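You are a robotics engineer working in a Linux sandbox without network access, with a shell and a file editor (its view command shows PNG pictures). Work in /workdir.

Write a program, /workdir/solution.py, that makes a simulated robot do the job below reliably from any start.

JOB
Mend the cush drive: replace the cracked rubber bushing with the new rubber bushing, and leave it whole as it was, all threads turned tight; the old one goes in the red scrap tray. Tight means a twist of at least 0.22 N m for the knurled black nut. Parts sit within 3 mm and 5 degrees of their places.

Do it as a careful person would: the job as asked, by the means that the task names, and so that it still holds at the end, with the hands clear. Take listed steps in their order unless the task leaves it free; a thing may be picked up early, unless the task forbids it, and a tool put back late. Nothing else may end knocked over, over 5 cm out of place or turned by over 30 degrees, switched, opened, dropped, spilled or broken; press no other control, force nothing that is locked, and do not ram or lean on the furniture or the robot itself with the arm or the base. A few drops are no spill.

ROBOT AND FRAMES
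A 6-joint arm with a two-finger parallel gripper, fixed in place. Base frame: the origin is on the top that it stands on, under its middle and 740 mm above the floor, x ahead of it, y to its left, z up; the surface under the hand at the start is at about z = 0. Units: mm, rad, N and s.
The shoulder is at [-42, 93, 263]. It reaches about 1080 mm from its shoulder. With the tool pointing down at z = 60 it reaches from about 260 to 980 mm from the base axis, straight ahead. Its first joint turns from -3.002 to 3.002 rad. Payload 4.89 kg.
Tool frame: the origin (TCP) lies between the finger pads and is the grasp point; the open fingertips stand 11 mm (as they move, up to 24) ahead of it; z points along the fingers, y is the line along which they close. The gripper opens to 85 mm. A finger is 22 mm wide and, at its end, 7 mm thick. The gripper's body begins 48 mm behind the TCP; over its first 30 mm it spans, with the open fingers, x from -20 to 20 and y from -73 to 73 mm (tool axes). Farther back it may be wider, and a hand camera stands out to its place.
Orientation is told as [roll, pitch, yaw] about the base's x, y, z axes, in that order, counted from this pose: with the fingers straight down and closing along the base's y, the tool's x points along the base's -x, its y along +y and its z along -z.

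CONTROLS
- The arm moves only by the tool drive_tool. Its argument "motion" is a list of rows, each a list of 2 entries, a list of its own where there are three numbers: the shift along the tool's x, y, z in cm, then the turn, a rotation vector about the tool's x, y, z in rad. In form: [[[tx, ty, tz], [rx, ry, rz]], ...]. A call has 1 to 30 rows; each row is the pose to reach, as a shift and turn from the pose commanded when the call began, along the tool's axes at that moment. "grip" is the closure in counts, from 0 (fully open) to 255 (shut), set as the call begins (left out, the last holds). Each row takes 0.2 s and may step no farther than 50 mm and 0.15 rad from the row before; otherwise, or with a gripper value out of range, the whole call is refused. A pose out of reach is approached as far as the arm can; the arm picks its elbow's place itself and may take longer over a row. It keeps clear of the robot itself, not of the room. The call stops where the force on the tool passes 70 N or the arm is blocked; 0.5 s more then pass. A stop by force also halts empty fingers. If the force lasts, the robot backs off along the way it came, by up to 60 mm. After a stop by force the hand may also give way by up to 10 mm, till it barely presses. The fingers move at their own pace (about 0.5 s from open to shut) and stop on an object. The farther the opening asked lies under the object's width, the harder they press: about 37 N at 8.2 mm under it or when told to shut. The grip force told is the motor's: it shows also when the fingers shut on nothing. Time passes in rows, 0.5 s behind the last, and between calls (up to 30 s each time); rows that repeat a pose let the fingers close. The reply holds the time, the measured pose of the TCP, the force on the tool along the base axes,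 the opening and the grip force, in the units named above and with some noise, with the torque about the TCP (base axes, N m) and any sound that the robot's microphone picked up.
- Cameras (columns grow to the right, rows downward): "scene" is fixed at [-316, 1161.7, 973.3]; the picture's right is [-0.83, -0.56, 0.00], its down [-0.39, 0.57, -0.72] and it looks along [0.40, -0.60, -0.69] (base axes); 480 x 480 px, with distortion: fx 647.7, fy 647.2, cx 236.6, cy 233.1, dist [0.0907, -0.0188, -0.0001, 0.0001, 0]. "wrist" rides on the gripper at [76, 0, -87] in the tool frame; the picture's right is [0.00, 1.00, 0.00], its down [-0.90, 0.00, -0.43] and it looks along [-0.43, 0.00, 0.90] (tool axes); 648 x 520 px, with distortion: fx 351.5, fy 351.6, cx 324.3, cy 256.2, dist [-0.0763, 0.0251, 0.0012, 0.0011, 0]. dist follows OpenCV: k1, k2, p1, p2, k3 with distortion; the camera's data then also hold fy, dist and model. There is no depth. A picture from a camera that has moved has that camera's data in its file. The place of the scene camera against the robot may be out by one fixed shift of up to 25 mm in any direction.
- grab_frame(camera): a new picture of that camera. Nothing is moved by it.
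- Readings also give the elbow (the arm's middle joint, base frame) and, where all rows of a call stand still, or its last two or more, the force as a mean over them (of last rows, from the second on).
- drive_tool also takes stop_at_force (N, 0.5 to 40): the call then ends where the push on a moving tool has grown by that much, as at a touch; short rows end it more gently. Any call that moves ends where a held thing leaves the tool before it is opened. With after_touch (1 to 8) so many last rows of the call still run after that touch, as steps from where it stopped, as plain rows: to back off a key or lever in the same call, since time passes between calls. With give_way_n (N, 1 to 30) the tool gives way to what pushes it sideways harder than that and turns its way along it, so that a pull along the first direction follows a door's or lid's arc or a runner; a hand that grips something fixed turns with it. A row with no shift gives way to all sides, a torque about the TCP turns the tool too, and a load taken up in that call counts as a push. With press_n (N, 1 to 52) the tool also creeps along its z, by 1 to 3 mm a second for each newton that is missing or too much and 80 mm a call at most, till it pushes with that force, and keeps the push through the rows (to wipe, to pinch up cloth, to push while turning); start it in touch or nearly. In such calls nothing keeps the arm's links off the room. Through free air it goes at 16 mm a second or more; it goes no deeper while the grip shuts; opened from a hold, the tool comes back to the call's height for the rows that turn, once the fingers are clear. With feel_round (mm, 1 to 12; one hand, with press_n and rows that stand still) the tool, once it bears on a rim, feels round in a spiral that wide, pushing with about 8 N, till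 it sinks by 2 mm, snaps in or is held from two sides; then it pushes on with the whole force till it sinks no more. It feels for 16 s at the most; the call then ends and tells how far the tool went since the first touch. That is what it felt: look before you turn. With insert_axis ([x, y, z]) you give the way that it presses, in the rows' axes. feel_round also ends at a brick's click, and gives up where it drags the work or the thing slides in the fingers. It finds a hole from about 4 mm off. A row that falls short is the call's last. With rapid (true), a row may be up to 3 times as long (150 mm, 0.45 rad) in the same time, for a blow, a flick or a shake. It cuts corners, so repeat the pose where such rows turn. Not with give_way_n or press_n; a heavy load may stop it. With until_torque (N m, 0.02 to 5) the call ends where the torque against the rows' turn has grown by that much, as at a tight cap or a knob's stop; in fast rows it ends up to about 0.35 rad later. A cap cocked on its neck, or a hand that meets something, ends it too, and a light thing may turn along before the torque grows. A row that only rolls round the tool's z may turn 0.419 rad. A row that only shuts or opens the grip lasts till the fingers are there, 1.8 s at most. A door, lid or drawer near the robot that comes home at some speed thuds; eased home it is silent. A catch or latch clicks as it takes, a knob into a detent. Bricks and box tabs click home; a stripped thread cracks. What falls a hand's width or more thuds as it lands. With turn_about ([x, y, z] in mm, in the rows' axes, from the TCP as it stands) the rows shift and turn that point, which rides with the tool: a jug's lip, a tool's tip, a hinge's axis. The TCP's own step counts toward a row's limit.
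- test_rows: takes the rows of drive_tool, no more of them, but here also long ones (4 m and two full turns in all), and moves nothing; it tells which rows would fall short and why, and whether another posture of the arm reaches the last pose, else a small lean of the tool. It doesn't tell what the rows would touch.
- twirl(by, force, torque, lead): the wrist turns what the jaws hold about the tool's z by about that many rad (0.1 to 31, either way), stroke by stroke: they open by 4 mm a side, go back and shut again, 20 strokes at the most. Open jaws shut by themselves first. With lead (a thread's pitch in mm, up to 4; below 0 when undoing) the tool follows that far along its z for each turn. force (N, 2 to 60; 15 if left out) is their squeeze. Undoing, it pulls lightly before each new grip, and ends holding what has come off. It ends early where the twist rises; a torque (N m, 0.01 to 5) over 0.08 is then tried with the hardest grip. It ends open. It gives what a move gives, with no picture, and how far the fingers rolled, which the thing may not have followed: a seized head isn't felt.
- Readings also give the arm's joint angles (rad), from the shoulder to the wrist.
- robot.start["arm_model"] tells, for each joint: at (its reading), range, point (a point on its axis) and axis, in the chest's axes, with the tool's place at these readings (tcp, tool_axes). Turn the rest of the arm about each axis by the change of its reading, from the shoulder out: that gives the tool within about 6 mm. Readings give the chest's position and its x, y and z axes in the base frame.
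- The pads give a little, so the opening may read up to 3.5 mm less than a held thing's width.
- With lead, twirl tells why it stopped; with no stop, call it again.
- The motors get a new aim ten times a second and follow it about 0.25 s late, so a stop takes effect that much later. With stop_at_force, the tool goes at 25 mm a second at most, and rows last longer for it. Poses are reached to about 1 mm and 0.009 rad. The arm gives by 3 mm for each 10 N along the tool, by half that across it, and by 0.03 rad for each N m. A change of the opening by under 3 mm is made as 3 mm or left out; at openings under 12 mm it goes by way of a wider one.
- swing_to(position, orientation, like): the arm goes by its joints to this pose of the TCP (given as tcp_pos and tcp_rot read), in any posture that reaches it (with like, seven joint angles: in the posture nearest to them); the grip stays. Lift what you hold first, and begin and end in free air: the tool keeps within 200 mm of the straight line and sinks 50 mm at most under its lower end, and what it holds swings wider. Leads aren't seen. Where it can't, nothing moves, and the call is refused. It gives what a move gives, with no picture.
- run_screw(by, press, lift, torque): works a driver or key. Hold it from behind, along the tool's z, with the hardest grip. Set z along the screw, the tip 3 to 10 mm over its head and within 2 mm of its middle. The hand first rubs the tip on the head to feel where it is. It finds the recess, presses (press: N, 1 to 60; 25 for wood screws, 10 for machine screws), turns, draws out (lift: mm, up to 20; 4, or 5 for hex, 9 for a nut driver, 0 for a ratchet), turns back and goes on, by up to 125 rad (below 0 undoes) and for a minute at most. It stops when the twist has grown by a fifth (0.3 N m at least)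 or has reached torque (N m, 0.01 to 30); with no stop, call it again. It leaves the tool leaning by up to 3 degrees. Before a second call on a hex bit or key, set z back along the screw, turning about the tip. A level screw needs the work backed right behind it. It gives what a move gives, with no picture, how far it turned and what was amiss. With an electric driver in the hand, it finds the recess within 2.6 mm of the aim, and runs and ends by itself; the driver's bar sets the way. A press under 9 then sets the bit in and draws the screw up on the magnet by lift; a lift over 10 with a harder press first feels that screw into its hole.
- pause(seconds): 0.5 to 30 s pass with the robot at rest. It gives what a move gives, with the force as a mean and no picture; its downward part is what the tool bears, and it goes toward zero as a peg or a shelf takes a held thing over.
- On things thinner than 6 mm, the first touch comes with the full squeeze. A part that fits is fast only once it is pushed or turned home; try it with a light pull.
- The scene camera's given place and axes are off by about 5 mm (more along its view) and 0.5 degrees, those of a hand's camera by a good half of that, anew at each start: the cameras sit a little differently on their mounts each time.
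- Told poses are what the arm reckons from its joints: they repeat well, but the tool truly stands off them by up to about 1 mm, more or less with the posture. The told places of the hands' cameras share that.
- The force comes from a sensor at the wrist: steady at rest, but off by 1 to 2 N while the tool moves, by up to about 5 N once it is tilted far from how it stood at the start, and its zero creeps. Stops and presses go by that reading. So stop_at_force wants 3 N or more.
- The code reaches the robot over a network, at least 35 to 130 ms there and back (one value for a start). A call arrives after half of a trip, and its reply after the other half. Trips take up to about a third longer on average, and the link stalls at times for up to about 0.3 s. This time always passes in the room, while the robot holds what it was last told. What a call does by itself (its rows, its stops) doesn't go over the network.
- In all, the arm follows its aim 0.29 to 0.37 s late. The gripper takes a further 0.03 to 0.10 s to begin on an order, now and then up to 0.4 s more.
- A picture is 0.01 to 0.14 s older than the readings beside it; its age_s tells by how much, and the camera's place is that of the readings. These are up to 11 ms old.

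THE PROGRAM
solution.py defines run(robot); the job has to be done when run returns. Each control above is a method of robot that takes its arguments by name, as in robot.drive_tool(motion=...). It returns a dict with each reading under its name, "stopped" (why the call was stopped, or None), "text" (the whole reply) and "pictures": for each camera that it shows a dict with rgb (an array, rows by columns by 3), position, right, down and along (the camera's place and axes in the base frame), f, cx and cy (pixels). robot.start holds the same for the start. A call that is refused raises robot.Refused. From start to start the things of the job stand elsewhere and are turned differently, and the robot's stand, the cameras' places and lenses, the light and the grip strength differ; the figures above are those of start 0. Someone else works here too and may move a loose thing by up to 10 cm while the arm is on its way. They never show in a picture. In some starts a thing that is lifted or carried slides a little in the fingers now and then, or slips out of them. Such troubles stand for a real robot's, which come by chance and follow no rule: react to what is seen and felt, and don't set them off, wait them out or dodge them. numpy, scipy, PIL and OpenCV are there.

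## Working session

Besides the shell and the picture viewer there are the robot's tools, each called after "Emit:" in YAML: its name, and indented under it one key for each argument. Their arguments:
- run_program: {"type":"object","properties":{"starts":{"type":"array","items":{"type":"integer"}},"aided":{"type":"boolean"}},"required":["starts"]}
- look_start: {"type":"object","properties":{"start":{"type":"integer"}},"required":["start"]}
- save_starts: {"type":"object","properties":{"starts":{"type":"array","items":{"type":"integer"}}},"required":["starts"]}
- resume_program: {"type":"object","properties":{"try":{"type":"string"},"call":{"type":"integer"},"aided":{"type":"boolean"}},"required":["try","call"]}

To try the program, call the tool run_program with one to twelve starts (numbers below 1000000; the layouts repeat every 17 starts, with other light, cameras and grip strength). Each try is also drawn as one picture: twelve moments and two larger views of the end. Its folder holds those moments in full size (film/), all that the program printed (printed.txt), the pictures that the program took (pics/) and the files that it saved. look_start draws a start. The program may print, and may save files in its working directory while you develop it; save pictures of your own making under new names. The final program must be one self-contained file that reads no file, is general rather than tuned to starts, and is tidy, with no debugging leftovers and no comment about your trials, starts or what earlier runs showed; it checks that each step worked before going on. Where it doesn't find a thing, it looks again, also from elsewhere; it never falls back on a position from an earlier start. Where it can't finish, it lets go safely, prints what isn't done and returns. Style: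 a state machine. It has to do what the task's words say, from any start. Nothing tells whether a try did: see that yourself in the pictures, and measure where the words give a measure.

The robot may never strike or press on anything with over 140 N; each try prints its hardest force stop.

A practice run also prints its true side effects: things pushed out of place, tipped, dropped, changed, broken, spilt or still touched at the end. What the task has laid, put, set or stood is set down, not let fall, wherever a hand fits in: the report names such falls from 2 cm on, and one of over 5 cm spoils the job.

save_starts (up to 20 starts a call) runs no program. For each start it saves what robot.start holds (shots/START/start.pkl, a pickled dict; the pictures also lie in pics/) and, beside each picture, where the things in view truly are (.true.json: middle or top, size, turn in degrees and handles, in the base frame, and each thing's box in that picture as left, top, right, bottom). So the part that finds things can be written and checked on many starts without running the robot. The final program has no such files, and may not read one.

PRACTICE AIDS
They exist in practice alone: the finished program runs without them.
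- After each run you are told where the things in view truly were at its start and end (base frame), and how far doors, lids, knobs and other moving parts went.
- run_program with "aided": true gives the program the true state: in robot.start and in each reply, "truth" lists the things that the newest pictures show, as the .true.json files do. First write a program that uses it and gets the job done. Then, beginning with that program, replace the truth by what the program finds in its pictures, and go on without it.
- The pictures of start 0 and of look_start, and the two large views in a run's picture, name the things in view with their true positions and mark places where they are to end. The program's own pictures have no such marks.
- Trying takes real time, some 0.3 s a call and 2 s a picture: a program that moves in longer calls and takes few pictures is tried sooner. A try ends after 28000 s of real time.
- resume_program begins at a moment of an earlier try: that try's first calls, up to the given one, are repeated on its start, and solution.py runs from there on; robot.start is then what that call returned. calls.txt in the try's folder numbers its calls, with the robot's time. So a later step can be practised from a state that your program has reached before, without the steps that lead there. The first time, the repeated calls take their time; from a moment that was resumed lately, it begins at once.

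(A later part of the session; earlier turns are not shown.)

```bash
cd /workdir && cat src/a_head.py src/c_bench.py src/d_arm.py
```

```text
"""Mends the cush drive: swaps its cracked rubber bushing for the new one and builds it up again.

The program is a state machine (class Job). It finds the drive, trues the hand camera on the carrier's bolts,
and then works through a list of moves, each of which takes one part from where it is to where it has to go.
After every move, and after every mishap, it looks all round the drive to see where that part really is.
Lengths are in mm and angles in rad, in the robot's base frame; the bench top is z = 0.
"""
from contextlib import suppress
from dataclasses import dataclass
from enum import Enum, auto
from functools import cached_property, lru_cache
from itertools import chain, product

import cv2
import numpy as np
from scipy import ndimage
from scipy.optimize import least_squares
from scipy.spatial.transform import Rotation

TURN = 2 * np.pi
QUARTER = np.pi / 2
EVERY_WAY = np.linspace(0, TURN, 24, endpoint=False)
LIGHT, WARMTH = range(2)

# The drive
AXLE_TOP = 136.0
POCKET_RIM = 65.0        # the top of the wheel's hub
HUB_RADIUS = 79.0
DRIVE_RADIUS = 82.0
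PLATE_RADIUS = 125.0     # takes in the corners of its base plate
BOLT_CIRCLE = 42.43      # radius on which the carrier's bolts, its pins and the bushings lie
BOLT_HEIGHT = 39.4       # middle of a bolt's head over the carrier's foot
DISC_HEIGHT = 37.0       # the sprocket's face over the carrier's foot
PIN_SPAN = 70.5          # over two neighbouring pins
PITCH = 1.5
TIGHT = 0.22             # N m, asked for
TIGHTEN_TO = 0.38        # N m, aimed at
TRAY_HEIGHT = 30.0

# The hand
FINGERTIPS = 24.0        # how far they stand ahead of the TCP
PINCH = 16.0             # how far ahead of the TCP a fallen part is taken
TAKING_LEAN = -0.5       # of the hand as it takes a small part that is to be tipped over
PINS_LEAN = -0.8         # as it takes the inverted carrier
ROLLING_LEANS = 0.25, 1.05   # as it stands that on its rim, and as it lets go of it
GIVE = 0.3               # mm that the arm yields along the tool for each N
STROKE = 5.6             # roll of one stroke on the nut
OVER_THE_DRIVE = AXLE_TOP + 24 + FINGERTIPS
LOOKOUT_HEIGHT = 340.0
LOOKOUTS = ((215, -2.6), (215, -0.5), (215, 1.6),      # the TCP's height over the drive, and the wrist's angle
            (LOOKOUT_HEIGHT, 2.6), (LOOKOUT_HEIGHT, 0.5), (LOOKOUT_HEIGHT, -1.6))

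# Balls that stand for the hand, as x, y, z in the tool's axes and radius. A finger's y counts from its pad.
FINGER_BALLS = np.array([(-7, 4, 20, 4), (7, 4, 20, 4), (0, 16, -30, 16)])
BODY_BALLS = np.array([(0, -46, -64, 20), (0, 0, -64, 20), (0, 46, -64, 20), (76, 0, -87, 25),
                       (0, 0, -120, 42), (0, 0, -180, 42), (0, 0, -242, 50)])
CRAMPED = 8.0            # a crowding at which something is sure to be touched


@dataclass(frozen=True)
class Edge:
    """A circle on a part, at which the picture's light or warmth rises (+1) or falls (-1) outwards."""
    radius: float
    height: float
    channel: int
    sign: int


@dataclass(frozen=True)
class Shape:
    """A round part. Heights count from its foot."""
    radius: float        # outermost
    height: float
    width: float         # where the fingers take it
    grip: float          # height of the TCP in the grasp
    seat: float          # z of its foot in the drive
    entry: float         # z of its foot where it first meets the drive
    home: float          # a foot under this z has passed all that it could catch on
    way: tuple           # how high its foot is carried, by its distance from the axle
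    face: tuple          # radii between which its top face is of one colour
    looks: tuple         # sets of edges, one of which shows
    on_axle: tuple = None    # the edges that show there, if they are others than on the bench
    pale: bool = False
    boss: tuple = None       # radius and height of a narrower piece at its foot

    @property
    def opening(self):
        return self.width + 12

    @property
    def lookalike(self):
        """The turn after which the lying part looks much the same. A pale one mirrors the wood and so seems square."""
        return QUARTER if self.pale else np.pi


OFF_THE_AXLE = ((50, AXLE_TOP + 9), (65, 112), (100, 112), (130, 50))
NUT = Shape(radius=17, height=14, width=33.5, grip=24.5, seat=117, entry=AXLE_TOP, home=133, way=OFF_THE_AXLE,
            face=(9, 16), boss=(12.5, 4), on_axle=(Edge(16.75, 14, WARMTH, 1),),
            looks=((Edge(7.9, 14, WARMTH, -1), Edge(16.75, 14, WARMTH, 1)),        # upright
                   (Edge(7.9, 14, WARMTH, -1), Edge(16.75, 10, WARMTH, 1))))       # inverted
COLLAR = Shape(radius=13, height=18, width=26, grip=26, seat=99, entry=AXLE_TOP, home=112, way=OFF_THE_AXLE,
               face=(8.5, 12.5), pale=True, on_axle=(Edge(13, 18, LIGHT, -1), Edge(13, 18, WARMTH, 1)),
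               looks=((Edge(8, 18, WARMTH, -1), Edge(13, 18, WARMTH, 1)),          # dull
                      (Edge(8, 18, LIGHT, 1), Edge(13, 18, LIGHT, -1))))           # in a glare
CARRIER = Shape(radius=69, height=42, width=44, grip=56.5, seat=57, entry=114, home=65,
                way=((82, 123), (94, 86), (122, 78), (140, 50)),
                face=(24, 59), looks=((Edge(11.24, 42.5, LIGHT, -1), Edge(16.45, 42.5, LIGHT, 1)),))
BUSHING = Shape(radius=14, height=32, width=27.5, grip=33, seat=45, entry=POCKET_RIM, home=59,
                way=((100, 87), (130, 50)), face=(9.5, 13.5), looks=((Edge(9, 32, LIGHT, -1),),))


class Stance(Enum):
    UPRIGHT = auto()
    LYING = auto()
    INVERTED = auto()


@dataclass(frozen=True)
class Sighting:
    """A loose part as a picture shows it. The yaw of a lying part points from its top to its foot."""
    xy: np.ndarray
    stance: Stance = Stance.UPRIGHT
    yaw: float = 0.0


class Trouble(Exception):
    """A step did not work out."""


def ramp(value, low, high):
    return np.clip((value - low) / (high - low), 0, 1)


def wrap(angle, period=TURN):
    return (angle + period / 2) % period - period / 2


def heading(angle):
    return np.stack([np.cos(angle), np.sin(angle)], -1)


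def direction(vector):
    return np.arctan2(vector[1], vector[0])


def distance(a, b):
    return np.linalg.norm(np.asarray(a) - b, axis=-1)


def at_height(xy, z):
    xy = np.asarray(xy, float)
    return np.concatenate([xy, np.broadcast_to(z, xy.shape[:-1])[..., None]], -1)


def unit(vectors):
    return vectors / distance(vectors, 0)[..., None]


def spaced(line, step):
    """Points at even steps along a line through the given ones, without the first."""
    run = np.r_[0, np.cumsum(distance(line[1:], line[:-1]))]
    stops = np.linspace(0, run[-1], int(run[-1] / step) + 2)[1:]
    return np.stack([np.interp(stops, run, coordinate) for coordinate in np.transpose(line)], -1)


def grid(centre, reach, step):
    """Square field of xy places round a centre."""
    line = np.arange(-round(reach / step), round(reach / step) + 1) * step
    return np.stack(np.meshgrid(line, line, indexing='ij'), -1) + np.asarray(centre, float)


def ring_kernel(inner, outer, step):
    radius = distance(grid((0, 0), outer + step, step), 0)
    return (ramp(radius, inner - step / 2, inner + step / 2) * ramp(radius, outer + step / 2, outer - step / 2)
            ).astype(np.float32)


class Bench:
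    """A map of the bench round the drive: where its wood is bare, and where its open, known part ends."""
    STEP = 4.0
    LOW_THINGS = 50.0        # the height reckoned for what lies about on it
    BULKY_THINGS = 270.0     # and for anything bulky at its edge, like the leaflet
    SLANT = 0.36             # by which that leans back
    OPEN_TO = 380.0          # farther from the drive there may be walls that no picture shows
    SIDES = np.linspace(0, TURN, 120, endpoint=False)

    def __init__(self, drive, views):
        self.drive = drive
        self.places = grid(drive, 520, self.STEP)
        self.bare, self.red, gold, seen = np.zeros((4, *self.places.shape[:2]), bool)
        points = at_height(self.places, 0)
        for view in views:
            wood, shown = view.sample(cv2.GaussianBlur(view.wood, (0, 0), 1.5), points)
            for z in (0, 50, 100):
                passing = points + (view.position - points) * z / view.position[2]
                shown &= distance(passing[..., :2], drive) > DRIVE_RADIUS
            seen |= shown
            self.bare |= shown & (wood > 0.45)
            self.red |= shown & (view.sample(view.red, points)[0] > 0.5)
            gold |= shown & (view.sample(view.gold, points)[0] > 0.5)
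        self.plate = distance(self.places, drive) < PLATE_RADIUS
        labels, _ = ndimage.label(ndimage.binary_opening(self.bare | self.red | gold | self.plate, iterations=3))
        known = ndimage.binary_fill_holes(labels == labels[self.plate].max())
        self.from_edge = self.room_in(known) - self.room_in(~known)
        rim = ndimage.binary_opening(seen & ~known, iterations=2)
        bulky = ndimage.binary_propagation(rim & (self.from_edge < -60), mask=rim)
        self.from_bulky = self.room_in(~bulky) if bulky.any() else np.full(bulky.shape, 500.0)
        rays = drive + np.arange(0, 520, self.STEP)[:, None, None] * heading(self.SIDES)
        blocked = self.lookup(self.from_bulky, rays) < self.STEP / 2
        free_run = np.where(blocked.any(0), blocked.argmax(0) * self.STEP, 1000)
        self.free_run = ndimage.minimum_filter1d(free_run, 5, mode='wrap')    # from the drive to anything bulky

    def room_in(self, area):
        """For each place, the distance to the nearest one outside an area."""
        return ndimage.distance_transform_edt(area) * self.STEP

    def lookup(self, field, xy):
        cells = (np.atleast_2d(xy) - self.places[0, 0]) / self.STEP
        return ndimage.map_coordinates(field, np.moveaxis(cells, -1, 0), order=1, mode='nearest')

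    def good_spots(self, radius, handiness, taken):
        """Places for a part, the best first: near the drive, and clear of all else and of the taken (xy, radius)."""
        room = self.room_in(np.pad(self.bare & (self.from_edge > 0), 1))[1:-1, 1:-1]
        for xy, other in taken:
            room = np.minimum(room, distance(self.places, xy) - other)
        away = distance(self.places, self.drive)
        score = np.minimum(room - radius, 45) + 0.3 * np.minimum(self.from_edge, 120) - 0.25 * away + handiness
        spots = peaks(np.where((room > radius + 14) & (away > 150), score, -np.inf), self.places, -1000, 35, most=16)
        if not spots:
            raise Trouble('there is no free place on the bench')
        return spots

    def gaps(self, points, xy, radius):
        """How far points in space keep from the low things (bar a part at xy), the bulky ones, and the top."""
        free = self.bare | self.red | self.plate | (distance(self.places, xy) < radius + 10)
        places, z = points[..., :2], points[..., 2]
        sides = direction(np.moveaxis(places - self.drive, -1, 0))
        in_front = np.interp(sides, self.SIDES, self.free_run, period=TURN) - distance(places, self.drive)
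        return [np.maximum(self.lookup(self.room_in(free), places), z - self.LOW_THINGS),
                np.max([self.lookup(self.from_bulky, places), in_front + self.SLANT * z, z - self.BULKY_THINGS], 0),
                z + 20]


# ---------------------------------------------------------------------------------------------------- moving

def tool_axes(roll, pitch, yaw):
    return Rotation.from_euler('xyz', [roll, pitch, yaw]).as_matrix() @ np.diag([-1.0, 1.0, -1.0])


def closure(width):
    return int(np.clip((85.2 - width) * 3, 0, 255))


class Arm:
    """Drives the tool with its fingers pointing down. Rows count from the commanded pose, so it tracks that."""

    def __init__(self, robot):
        self.robot = robot
        self.reply = robot.start
        self.aim, self.aim_axes = self.position, self.axes
        self.least_width = None    # while a part is held: the opening that it needs at the least
        model = robot.start['arm_model']
        self.pivot = np.array(model['point'][0][:2])
        self.sideways = (np.array(model['tcp'][:2]) - self.pivot) @ model['axis'][1][:2]
        self.wrist_range = model['range'][-1][1] - 0.15
        camera = View(robot.start['pictures']['wrist'])
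        self.camera_offset = (camera.position - self.position) @ camera.axes
        self.camera_error = np.zeros(6)

    @property
    def position(self):
        return np.array(self.reply['tcp_pos'], float)

    @property
    def axes(self):
        return tool_axes(*self.reply['tcp_rot'])

    @property
    def lag(self):
        """The turn from the commanded attitude to the measured one."""
        return Rotation.from_matrix(self.axes @ self.aim_axes.T).as_rotvec()

    @property
    def yaw(self):
        return self.reply['tcp_rot'][2]

    @property
    def lean(self):
        return self.reply['tcp_rot'][1]

    @property
    def bank(self):
        return self.reply['tcp_rot'][0]

    @property
    def wrist(self):
        return self.reply['joint angles'][-1]

    @property
    def force(self):
        return np.array(self.reply.get('mean force', self.reply['contact_force']), float)

    @property
    def width(self):
        return self.reply['width']

    @property
    def holding(self):
        return self.least_width is not None

    def reaches(self, xy):
        return abs(distance(xy, self.pivot) - 585) < 300

    def reaches_easily(self, xy):
        return abs(distance(xy, self.pivot) - 555) < 225

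    def within_reach(self, xy):
        """The nearest place that the hand can look down from."""
        away = distance(xy, self.pivot)
        return self.pivot + (xy - self.pivot) * np.clip(away, 420, 810) / away

    def bearing(self, xy):
        """The first joint's angle with the tool over xy."""
        x, y = (xy[..., :2] - self.pivot).T
        return np.arctan2(y, x) - np.arcsin(np.clip(self.sideways / np.hypot(x, y), -1, 1))

    def wrist_for(self, xy, yaw):
        """The wrist's angle that gives the tool this yaw over xy."""
        return wrap(self.wrist + self.bearing(xy) - self.bearing(self.position) - (yaw - self.yaw))

    def yaw_for(self, xy, wrist):
        return self.wrist_for(xy, 0.0) - wrist

    def outline(self, tcps, yaws, lean, opening):
        """Balls that stand for the fingers' way, the hand and the wrist's links: middles for each pose, and radii."""
        finger = FINGER_BALLS + [0, opening / 2, 0, 0]
        between = [(0, y, 20, 3) for y in np.linspace(-opening / 2, opening / 2, 7)]
        balls = np.vstack([between, finger, finger * [1, -1, 1, 1], BODY_BALLS])
        axes = np.array([tool_axes(0, lean, yaw) for yaw in yaws])
        middles = tcps[:, None] + balls[:, :3] @ axes.transpose(0, 2, 1)
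        left = at_height(heading(self.bearing(middles[:, -1]) + QUARTER), 0)
        bend = middles[:, -1] - 100 * unit(np.cross(axes[..., 2], left))
        return np.hstack([middles, np.stack([bend, bend - 105 * left], 1)]), np.r_[balls[:, 3], 60, 68]

    def look(self):
        picture = self.robot.grab_frame(camera='wrist')['pictures']['wrist']
        view = View(picture, self.position + View(picture).axes @ self.camera_offset)
        view.last_row = view.project(self.position + self.axes @ [13, 0, FINGERTIPS])[1]
        return view.remount(self.camera_error)

    def drive(self, rows, **options):
        """Runs rows of (shift, turn) in the tool's axes. Tells whether the stop that was asked for ended them."""
        motion = [[[float(mm) / 10 for mm in shift], [float(angle) for angle in turn]] for shift, turn in rows]
        self.reply = self.robot.drive_tool(motion=motion, **options)
        stop, short = self.reply['stopped'], 'out of reach' in self.reply['text']
        way = self.aim_axes @ rows[-1][0]
        if stop and 'stop_at_force' in options and 'asked' in stop and not np.any(rows[-1][1]):
            self.aim = self.aim + way * ((self.position - self.aim) @ way) / (way @ way)
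        elif stop or short or 'feel_round' in options:
            self.aim, self.aim_axes = self.position, self.axes
        else:
            self.aim = self.aim + way
            self.aim_axes = self.aim_axes @ Rotation.from_rotvec(rows[-1][1]).as_matrix()
        if 'press_n' in options:
            self.aim[2] = self.position[2] - GIVE * self.force[2]
        if distance(self.lag, 0) > 0.05:
            self.aim_axes = self.axes
        if distance(self.aim, self.position) > 5 + GIVE * distance(self.force, 0):
            self.aim = self.position
        if self.holding and self.width < self.least_width - 2.5:
            self.least_width = None
            raise Trouble('the part slipped out of the fingers')
        if short or stop and 'asked' not in stop and 'press_n' not in options:
            raise Trouble(stop or 'a pose was out of reach')
        return bool(stop)

    def move(self, *points, turn=0.0, lean=0.0, bank=0.0, **options):
        """Goes from point to point, evenly turning the tool, leaning it (camera up if positive) and banking it."""
        attitude = np.array([bank, lean, self.yaw + turn])
        swing = distance(attitude, self.reply['tcp_rot'])
        path = [self.aim]
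        for point in points:
            count = int(np.ceil(max(distance(point, path[-1]) / 48, swing / 0.13 / len(points), 1)))
            path += list(np.linspace(path[-1], point, count + 1)[1:])
        attitudes = np.linspace(self.reply['tcp_rot'], attitude, len(path))
        rows = [((point - self.aim) @ self.aim_axes,
                 Rotation.from_matrix(self.aim_axes.T @ tool_axes(*attitude)).as_rotvec())
                for point, attitude in zip(path[1:], attitudes[1:])]
        self.drive(rows + rows[-1:], **options)
        self.aim = self.aim + 0.2 * (self.position - self.aim)
        self.aim_axes = Rotation.from_rotvec(0.3 * self.lag).as_matrix() @ self.aim_axes

    def roll(self, angle, rise=0.0, step=0.41, hold=0, **options):
        """Turns the wrist (clockwise from above if positive) while rising along the tool's own axis."""
        count = int(np.ceil(max(abs(angle) / step, abs(rise) / 48, 1)))
        parts = np.linspace(0, 1, count + 1)[0 if 'grip' in options else 1:]
        rows = [([0, 0, -rise * part], [0, 0, angle * part]) for part in parts]
        return self.drive(rows + rows[-1:] * hold, **options)

    def turn_to(self, xy, yaw):
        """Sets the wrist as it has to be for this yaw over xy, or as near to that as its range allows."""
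        angle = np.clip(self.wrist_for(xy, yaw), -self.wrist_range, self.wrist_range) - self.wrist
        if abs(angle) > 0.01:
            self.roll(angle, hold=1)

    def follow(self, line):
        """Goes slowly along a line with the wrist at rest."""
        points = spaced(line, 14)
        for leg in np.array_split(points, len(points) // 28 + 1):
            self.move(*leg, turn=wrap(self.bearing(leg[-1]) - self.bearing(self.position)))

    def rise_to(self, z):
        if self.position[2] < z - 2:
            self.roll(0, z - self.aim[2], hold=1)

    def go(self, xy, z, yaw):
        """Takes the empty hand to a pose; over the top of the drive, unless it is nearly there."""
        near = distance(self.position[:2], xy) < 15 and abs(wrap(yaw - self.yaw)) < 0.3
        top = z if near else max(z, OVER_THE_DRIVE)
        self.rise_to(top)
        wrist = np.clip(self.wrist_for(xy, yaw), -self.wrist_range, self.wrist_range)
        if abs(wrist - self.wrist) > 0.6:
            self.turn_to(xy, yaw)
        turn = self.wrist - wrist + wrap(self.bearing(xy) - self.bearing(self.position))
        points = [at_height(xy, top)] + [at_height(xy, top), at_height(xy, z)] * bool(top > z + 1)
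        if distance(self.aim, points[-1]) > 2 or abs(turn) > 0.02:
            self.move(*points, turn=turn)

    def feel(self, length, force, gently=0.0, way=(0, 0, -1.0)):
        """Goes down or another way (back, by a negative length) till a touch, and slowly over the last stretch."""
        slow = min(gently, abs(length))
        stops = np.sign(length) * np.r_[np.linspace(0, abs(length) - slow, int((abs(length) - slow) / 48) + 2)[1:],
                                        np.linspace(abs(length) - slow, abs(length), int(slow / 2) + 1)[1:]]
        return self.drive([(way @ self.aim_axes * stop, np.zeros(3)) for stop in stops], stop_at_force=force)

    def open_to(self, width, roll=0.0, rise=0.0):
        self.least_width = None
        self.roll(roll, rise, grip=closure(width))

    def shut_on(self, width, give_or_take=3.5, lightly=False):
        """Shuts the fingers and tells whether a thing of this width is between them."""
        self.roll(0, grip=closure(width - 2.5 if lightly else 0))
        if abs(self.width - width) < give_or_take:
            self.least_width = width - give_or_take
        return self.holding
```

```bash
cd /workdir && sed -n 1,430p src/e_job.py
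```

```text
# ---------------------------------------------------------------------------------------------------- the job

class Place(Enum):
    HOME = 'home in the drive'
    PERCHED = 'on its seat, but not home'
    BENCH = 'on the bench'
    TRAY = 'in the scrap tray'
    ASTRAY = 'wherever it has fallen'
    HAND = 'in the hand'
    LOST = 'out of sight'


class State(Enum):
    FIND_DRIVE = auto()
    TRUE_CAMERA = auto()
    SURVEY = auto()
    NEXT_MOVE = auto()
    FIND_CRACKED = auto()
    FIND_TRAY = auto()
    SEARCH = auto()
    UNSCREW = auto()
    TAKE_OUT = auto()
    PICK_UP = auto()
    FISH_OUT = auto()
    TAKE_LEANING = auto()
    TAKE_BY_THE_PINS = auto()
    TAKE_ASLANT = auto()
    TIP_OVER = auto()
    ROLL_OVER = auto()
    MOVE_INVERTED = auto()
    PARK = auto()
    SCRAP = auto()
    FIT = auto()
    START_THREAD = auto()
    TIGHTEN = auto()
    REVIEW = auto()
    RECOVER = auto()
    GIVE_UP = auto()
    DONE = auto()


@dataclass(eq=False)
class Part:
    name: str
    shape: Shape
    place: Place = Place.HOME
    xy: np.ndarray = None      # where it was last seen or let go
    foot: float = 0.0
    yaw: float = 0.0
    stance: Stance = Stance.UPRIGHT
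    tries: int = 0


class Job:
    MOST_TRIES = 24            # reviews and mishaps, for each part

    def __init__(self, robot):
        self.robot = robot
        self.arm = Arm(robot)
        self.nut = Part('nut', NUT)
        self.collar = Part('collar', COLLAR)
        self.carrier = Part('sprocket carrier', CARRIER)
        self.cracked = Part('cracked bushing', BUSHING)
        self.new = Part('new bushing', BUSHING, Place.LOST)
        self.parts = [self.nut, self.collar, self.carrier, self.cracked, self.new]
        self.moves = [(self.nut, Place.BENCH), (self.collar, Place.BENCH), (self.carrier, Place.BENCH),
                      (self.cracked, Place.TRAY), (self.new, Place.HOME), (self.carrier, Place.HOME),
                      (self.collar, Place.HOME), (self.nut, Place.HOME)]
        self.lookout = self.axle = self.drive_yaw = self.pocket = self.tray = self.bench = None
        self.views = []            # from the last look round the drive
        self.views_before = []     # the same from before the present move
        self.snags = []            # places where a finger met something during the present move
        self.misses = []           # places where its part was fished for in vain
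        self.leaning = None        # the carrier's top and axis, if it has fallen and doesn't stand on its pins
        self.leaning_views = []
        self.hang = 0.0            # how far the held part's foot is under the TCP
        self.held_yaw = 0.0        # the held part's yaw less the tool's
        self.middle = None         # of a part held to be turned over, in the tool's axes
        self.remedy = None         # the state that deals with that part
        self.nut_is_tight = False

    def run(self, state=State.FIND_DRIVE):
        while state is not State.DONE:
            try:
                state = getattr(self, state.name.lower())()
            except (Trouble, self.robot.Refused) as trouble:
                print(f'{state.name} ({self.part.name}): {trouble}')
                self.part.tries += 1
                if state is State.GIVE_UP:
                    state = State.DONE
                elif self.part.tries > (self.MOST_TRIES + 4 if self.bench else 2):
                    state = State.GIVE_UP
                else:
                    state = State.RECOVER if self.bench else State.FIND_DRIVE

    # Choosing ways, places and yaws

    @property
    def part(self):
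        return self.moves[0][0]

    @property
    def goal(self):
        return self.moves[0][1]

    @property
    def seat(self):
        return self.pocket if self.part.shape is BUSHING else self.axle

    @property
    def others_on_the_bench(self):
        return [part for part in self.parts if part.place is Place.BENCH and part is not self.part]

    @property
    def held_foot(self):
        return self.arm.position[2] - self.hang

    def carry(self, xy, foot, yaw):
        """Takes the held part to a place, no higher over the drive and the bench than it has to be."""
        arm, part = self.arm, self.part
        corners = [arm.aim[:2], xy]
        start, end = distance(corners, self.axle)
        between_pins = part is self.carrier and min(start, end) < 5 and part.stance is Stance.UPRIGHT
        if between_pins:
            side = direction(corners[int(end > start)] - self.axle)
            corners.insert(1, self.axle + 60 * heading(side + wrap(self.drive_yaw - side, QUARTER)))
        line = spaced(corners, 3)
        away = distance(line, self.axle)
        feet = np.interp(away, *np.transpose(part.shape.way))
        if not between_pins and (away.min() < 38 or part.shape is not BUSHING or part.stance is not Stance.UPRIGHT):
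            feet = np.maximum(feet, np.interp(away - part.shape.radius, (33, 48), (AXLE_TOP + 9, 0)))
        if end < start:
            arm.rise_to(feet[0] + self.hang)
            arm.turn_to(xy, yaw)
        arm.follow([arm.aim, *at_height(line, feet + self.hang), at_height(xy, foot + self.hang)])
        arm.turn_to(xy, yaw)

    def free_spot(self, opening, poses, z=FINGERTIPS, shift=0.0):
        """A place on the bench for the present part, and a yaw at which the hand has room there in some poses.

        The best place is left to the carrier. That goes to the left or right of the drive, where the hand can lean.
        """
        arm, places = self.arm, self.bench.places
        handy = np.where(arm.reaches_easily(places), 0, -np.inf)
        beyond = (places - self.axle) @ heading(direction(self.axle - arm.pivot))
        handy_for_carrier = handy - 100 * (abs(beyond) > 0.6 * distance(places, self.axle))
        taken = [(part.xy, part.shape.radius + 5) for part in self.others_on_the_bench]
        taken += [(xy, 10) for xy in self.snags]
        if self.part is self.carrier:
            spots = self.bench.good_spots(CARRIER.radius, handy_for_carrier, taken)
        else:
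            if self.cracked.place is Place.HOME and self.carrier.place is Place.HOME:
                taken.append((self.bench.good_spots(CARRIER.radius, handy_for_carrier, taken)[0], CARRIER.radius + 5))
            spots = self.bench.good_spots(28, handy, taken)
        choices = [(spot, *self.roomiest(spot, arm.yaw + EVERY_WAY, opening, poses, z, shift)) for spot in spots]
        return min(choices, key=lambda choice: max(choice[2], 0.3))[:2]

    def in_range(self, xy, yaws, margin=0.15):
        return abs(self.arm.wrist_for(xy, yaws)) < self.arm.wrist_range - margin

    def easiest(self, xy, yaws):
        """Of several yaws, the one within the wrist's range that takes the least turning."""
        return yaws[np.argmin(abs(self.arm.wrist_for(xy, yaws) - self.arm.wrist) - 10 * self.in_range(xy, yaws))]

    def posts(self, z):
        """The round things that a hand with its TCP at this height may meet, as xy, radius and top."""
        posts = [(self.axle, 15, AXLE_TOP)] + [(xy, 4, z) for xy in self.snags]
        posts += [(part.xy, part.shape.radius, part.shape.height) for part in self.others_on_the_bench]
        if z < POCKET_RIM:
            posts += [(self.axle, HUB_RADIUS, POCKET_RIM), (self.axle, CARRIER.radius, CARRIER.seat + BOLT_HEIGHT)]
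        elif self.part.shape is BUSHING:
            posts += [(xy, BUSHING.radius, BUSHING.seat + BUSHING.height)
                      for xy in bolt_places(self.axle, self.drive_yaw) if distance(xy, self.pocket) > 1]
        return posts

    def crowding(self, xy, z, yaws, opening, lean, shift):
        """For each yaw, how near the hand and the arm come to other things at a part: each touch counts for 1."""
        arm = self.arm
        tcps = at_height(xy + (shift + PINCH * np.sin(lean)) * heading(yaws), z)
        middles, radii = arm.outline(tcps, yaws, lean, opening)
        places, heights = middles[..., :2], middles[..., 2]
        gaps = [np.maximum(distance(places, post) - radius, heights - top) for post, radius, top in self.posts(z)]
        gaps.append(np.maximum(abs(inset(self.tray, places) - 4) - 4, heights - TRAY_HEIGHT))
        gaps += self.bench.gaps(middles, xy, self.part.shape.radius)
        wrists = places[:, -3]
        may_lean = arm.reaches_easily(wrists) & (distance(wrists, self.axle) < self.bench.OPEN_TO)
        feasible = self.in_range(xy, yaws, 0.15 + lean ** 2 / 2) & (may_lean | (abs(lean) < 0.1))
        return np.exp((radii - np.min(gaps, 0)) / 4).sum(1) + 1e9 * ~feasible

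    def roomiest(self, xy, yaws, opening, poses=((0, 0),), z=FINGERTIPS, shift=0.0):
        """Of several yaws for the hand at a part, the easiest among the least crowded, and its crowding.

        A pose that the hand has to take there is a turn from that yaw and a lean.
        """
        crowding = sum(self.crowding(xy, z, yaws + turn, opening, lean, shift) for turn, lean in poses)
        return self.easiest(xy, yaws[crowding < 1.1 * crowding.min() + 0.01]), crowding.min()

    def seat_yaw(self):
        """The tool's yaw for taking the present part out of the drive or putting it in."""
        part = self.part
        if part.shape is BUSHING:
            return direction(self.axle - self.pocket)
        if part is self.carrier:
            if part.place is Place.HAND:
                return self.drive_yaw - self.held_yaw
            return self.easiest(self.axle, part.yaw + QUARTER * np.arange(4))
        return self.arm.yaw_for(self.axle, -STROKE / 2) if part is self.nut else self.arm.yaw

    def pick_yaw(self, xy):
        """The tool's yaw for taking the present part from the bench, and the crowding there."""
        yaws = self.arm.yaw + EVERY_WAY
        if self.part is self.carrier:
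            turns = QUARTER * np.arange(4)
            yaws = self.part.yaw + turns[self.in_range(self.axle, self.drive_yaw + turns)]
        return self.roomiest(xy, yaws, self.part.shape.opening, z=self.part.shape.grip)

    # Looking

    def look_from(self, xy, z, yaw):
        with suppress(Trouble):
            self.arm.go(xy, z, yaw)
        return self.arm.look()

    def look_round(self):
        self.arm.rise_to(OVER_THE_DRIVE)
        self.arm.open_to(85)
        return [self.look_from(self.lookout, z, self.arm.yaw_for(self.lookout, wrist)) for z, wrist in LOOKOUTS]

    def look_farther(self):
        """Yields views of the bench from all round the drive, and takes them into its map."""
        views = list(self.views)
        for angle in EVERY_WAY[::4]:
            xy = self.arm.within_reach(self.axle + 220 * heading(angle))
            for _ in range(2):
                yaw = self.easiest(xy, self.arm.yaw + np.array([QUARTER, -QUARTER]))
                views.append(self.look_from(xy, LOOKOUT_HEIGHT, yaw))
            self.bench = Bench(self.axle, views)
            yield from views[-2:]

    def take_stock(self, views):
        self.views, self.bench = views, Bench(self.axle, views)
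        self.tray = find_tray(views, self.axle, 450)

    def sightings(self, view, part, centre, reach):
        """Yields the places where a view shows the part on the bench, the nearest to the centre first."""
        carrier = part is self.carrier
        places = sprocket_places(view, centre, reach, 0, 3, 0.3) if carrier else blobs(view, part.shape, centre, reach)
        others = [other for other in self.others_on_the_bench if other is not part]
        for xy in sorted(places, key=lambda place: distance(place, centre)):
            if not self.arm.reaches(xy) or not carrier and distance(xy, self.axle) < DRIVE_RADIUS + 30:
                continue
            if carrier:
                xy, yaw = carrier_pose(view, xy, 0) or (xy, np.nan)
                yield Sighting(xy, yaw=part.yaw + wrap(yaw - part.yaw, QUARTER))
            elif amid_wood(view, xy, part.shape.radius) and all(distance(xy, other.xy) > other.shape.radius
                                                                for other in others):
                yield from filter(None, [make_out(view, part.shape, xy)])

    def inspect(self, xy):
        """Looks closely at the bench for the present part, and follows it till it shows right under the hand."""
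        arm, part = self.arm, self.part
        for _ in range(4):
            yaw, _ = self.pick_yaw(xy)
            arm.go(xy, part.shape.height + (135 if part is self.carrier else 85), yaw)
            seen = next(self.sightings(arm.look(), part, xy, 125), None)
            if seen is None:
                break
            moved, xy = distance(seen.xy, xy), seen.xy
            if not np.isnan(seen.yaw):
                known = part.stance is seen.stance is Stance.LYING
                part.yaw += wrap(seen.yaw - part.yaw, part.shape.lookalike if known else TURN)
                part.xy, part.foot, part.stance = xy, 0.0, seen.stance
                if moved < 10:
                    part.place = Place.BENCH
                    return True
        return False

    def look_into(self, xy):
        """Whether the present part really is near xy, as seen from high above first. Notes how it stands."""
        arm, part = self.arm, self.part
        above = arm.within_reach(xy)
        if part is not self.carrier:
            view = self.look_from(above, LOOKOUT_HEIGHT, arm.yaw)
            return any(self.inspect(seen.xy) for seen in self.sightings(view, part, xy, 40))
        views = [self.look_from(above, LOOKOUT_HEIGHT, arm.yaw_for(above, wrist)) for wrist in (-2.1, 0, 2.1)]
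        axes = np.vstack([[0, 0, 1], at_height(0.7 * heading(self.drive_yaw + QUARTER * np.arange(4)), 0.7)])
        guesses = [(at_height(xy, z) + 40 * axis, axis) for z in (10, 50, 95) for axis in axes]
        for stance in Stance.LYING, Stance.INVERTED:
            self.leaning = fit_leaning(views, guesses, stance)
            if self.leaning:
                top, axis = self.leaning
                if stance is Stance.LYING and axis[2] > np.cos(0.08) and top[2] < CARRIER.height + 8:
                    return self.inspect(top[:2])
                part.place, part.xy, part.stance, self.leaning_views = Place.ASTRAY, top[:2], stance, views
                return True
        return False

    def look_again_at_the_carrier(self):
        self.leaning_views.append(self.arm.look())
        self.leaning = fit_leaning(self.leaning_views, [self.leaning], self.carrier.stance)
        if self.leaning is None:
            raise Trouble('it has been moved')
        return self.leaning

    def likelihood(self, places):
        """How much a sign of the present part counts at places: more at its last one, and less after each miss."""
        fetchable = self.arm.reaches(places) & (self.bench.lookup(self.bench.from_edge, places) > -15)
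        misses = sum(distance(places, xy) < 20 for xy in self.misses)
        return fetchable * (1 + 0.25 * ramp(distance(places, self.part.xy), 50, 30)) * (1 - misses ** 2 / 12)

    def locate(self):
        """Works out from the last look round where the present part is."""
        part, shape = self.part, self.part.shape
        foot = on_seat(self.views, shape, self.seat)
        if foot is not None:
            home = foot < shape.seat + 3.5 and (part is not self.nut or self.nut_is_tight)
            part.place, part.xy, part.foot = Place.HOME if home else Place.PERCHED, self.seat, foot
            part.stance = Stance.UPRIGHT
            return
        part.place = Place.LOST
        if part is self.carrier:
            return
        body = np.concatenate([[*self.seat, shape.seat + z] + shape.radius * OUTWARD for z in (0, shape.height)])
        for view, before in zip(self.views, self.views_before):
            view.compare(before, *(('brown', body) if part is self.cracked else ('plain', body[:1])))
        middle = find_stray(self.views, self.axle, self.likelihood)
        if middle is None:
            return
        xy, z = middle[:2], middle[2]
        away, in_tray = distance(xy, self.axle), inset(self.tray, xy) > 5
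        if part is self.cracked or in_tray or away < PLATE_RADIUS or not self.inspect(xy):
            part.place, part.xy, part.stance = Place.TRAY if in_tray else Place.ASTRAY, xy, Stance.LYING
            part.foot = z - 14 if z > POCKET_RIM else 0.0

    # Handling

    def hover(self, yaw):
        """Brings the open fingers to just above the present part."""
        part, arm = self.part, self.arm
        arm.move(at_height(part.xy, part.foot + part.shape.height + FINGERTIPS + 6), turn=wrap(yaw - arm.yaw))

    def grasp(self):
        """Lowers the open fingers round the present part and shuts them."""
        part, shape, arm = self.part, self.part.shape, self.arm
        z = part.foot + shape.grip
        if shape is BUSHING and part.place is not Place.BENCH:
            z = max(z, POCKET_RIM + FINGERTIPS + 1)
        self.reach_down(z, 2.5)
        if not arm.shut_on(shape.width):
            raise Trouble('the fingers missed it')
        self.hang, self.held_yaw = arm.position[2] - part.foot, part.yaw - arm.yaw

    def reach_down(self, z, slack):
        if self.arm.feel(self.arm.position[2] - z, 7) and self.arm.position[2] > z + slack:
            self.note_snags()
            raise Trouble('the fingers met something on their way down')

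    def note_snags(self):
        arm = self.arm
        self.snags += list(arm.position[:2] + heading(arm.yaw + QUARTER) * [[1], [-1]] * (arm.width / 2 + 4))

    def shut_on_anyhow(self):
        """Shuts the fingers on the present part, and works out from their opening how it lies between them."""
        arm, part = self.arm, self.part
        if not arm.shut_on(28, give_or_take=17):
            self.misses.append(part.xy)
            raise Trouble('the fingers missed it')
        across = QUARTER * (abs(arm.width - part.shape.height) < abs(arm.width - part.shape.width))
        self.held_yaw = across + np.pi * (np.cos(part.yaw - arm.yaw - across) < 0)
        self.hang = max(arm.position[2] - part.foot, FINGERTIPS) + 6
        return not across

    def lift_out(self, rise, force):
        if self.arm.feel(-rise, force):
            raise Trouble('it sticks')
        self.part.place = Place.HAND

    def let_go(self, spread=12, way=(0, 0, 45)):
        """Opens the fingers, and takes them clear of the part."""
        arm, part = self.arm, self.part
        part.place, part.xy, part.yaw = Place.LOST, arm.position[:2], arm.yaw + self.held_yaw
        arm.open_to(arm.width + spread)
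        arm.move(arm.position + way, lean=arm.lean)

    def touch_down(self, xy, length, highest):
        """Lowers the held part till it is borne, which has to be with the TCP under a given height."""
        if not self.arm.feel(length, 4, gently=27) or self.arm.position[2] > highest:
            self.snags.append(xy)
            raise Trouble('it did not come to stand where it should')

    def set_down(self, xy, yaw, floor):
        self.carry(xy, floor + 45, yaw)
        self.touch_down(xy, 66, floor + self.hang + 20)
        self.let_go()

    def pull_test(self):
        """Whether the thread holds the nut against a light pull."""
        self.arm.roll(0, hold=2)
        resting = self.arm.force[2]
        self.arm.roll(0, 2.0, hold=3)
        holds = self.arm.force[2] < resting - 2.0
        self.arm.roll(0, -2.0)
        return holds

    def regrip(self, wrist, lightly=False):
        """Lets go of the nut on the axle and takes it again with the wrist at this angle."""
        self.arm.open_to(NUT.opening, roll=wrist - self.arm.wrist)
        if not self.arm.shut_on(NUT.width, lightly=lightly):
            raise Trouble('the fingers missed it')

    def peak_twist(self):
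        """Turns the nut on by small steps in the full grip, till the twist is high enough. Gives the highest felt."""
        self.regrip(min(self.arm.wrist, 0.0))
        peak = 0.0
        for _ in range(20):
            self.arm.roll(0.04, hold=2)
            peak = max(peak, self.arm.reply['torque'][2])
            if peak >= TIGHTEN_TO:
                break
        return peak

    def line_up_carrier(self):
        """The turn that brings the held carrier's pins over the bushings."""
        arm = self.arm
        _, bolts = find_bolts(arm.look(), arm.position[:2], self.held_foot)
        sides = [bolts[index] - bolts[(index + 1) % 4] for index in bolts if (index + 1) % 4 in bolts]
        if not sides:
            return 0.0
```

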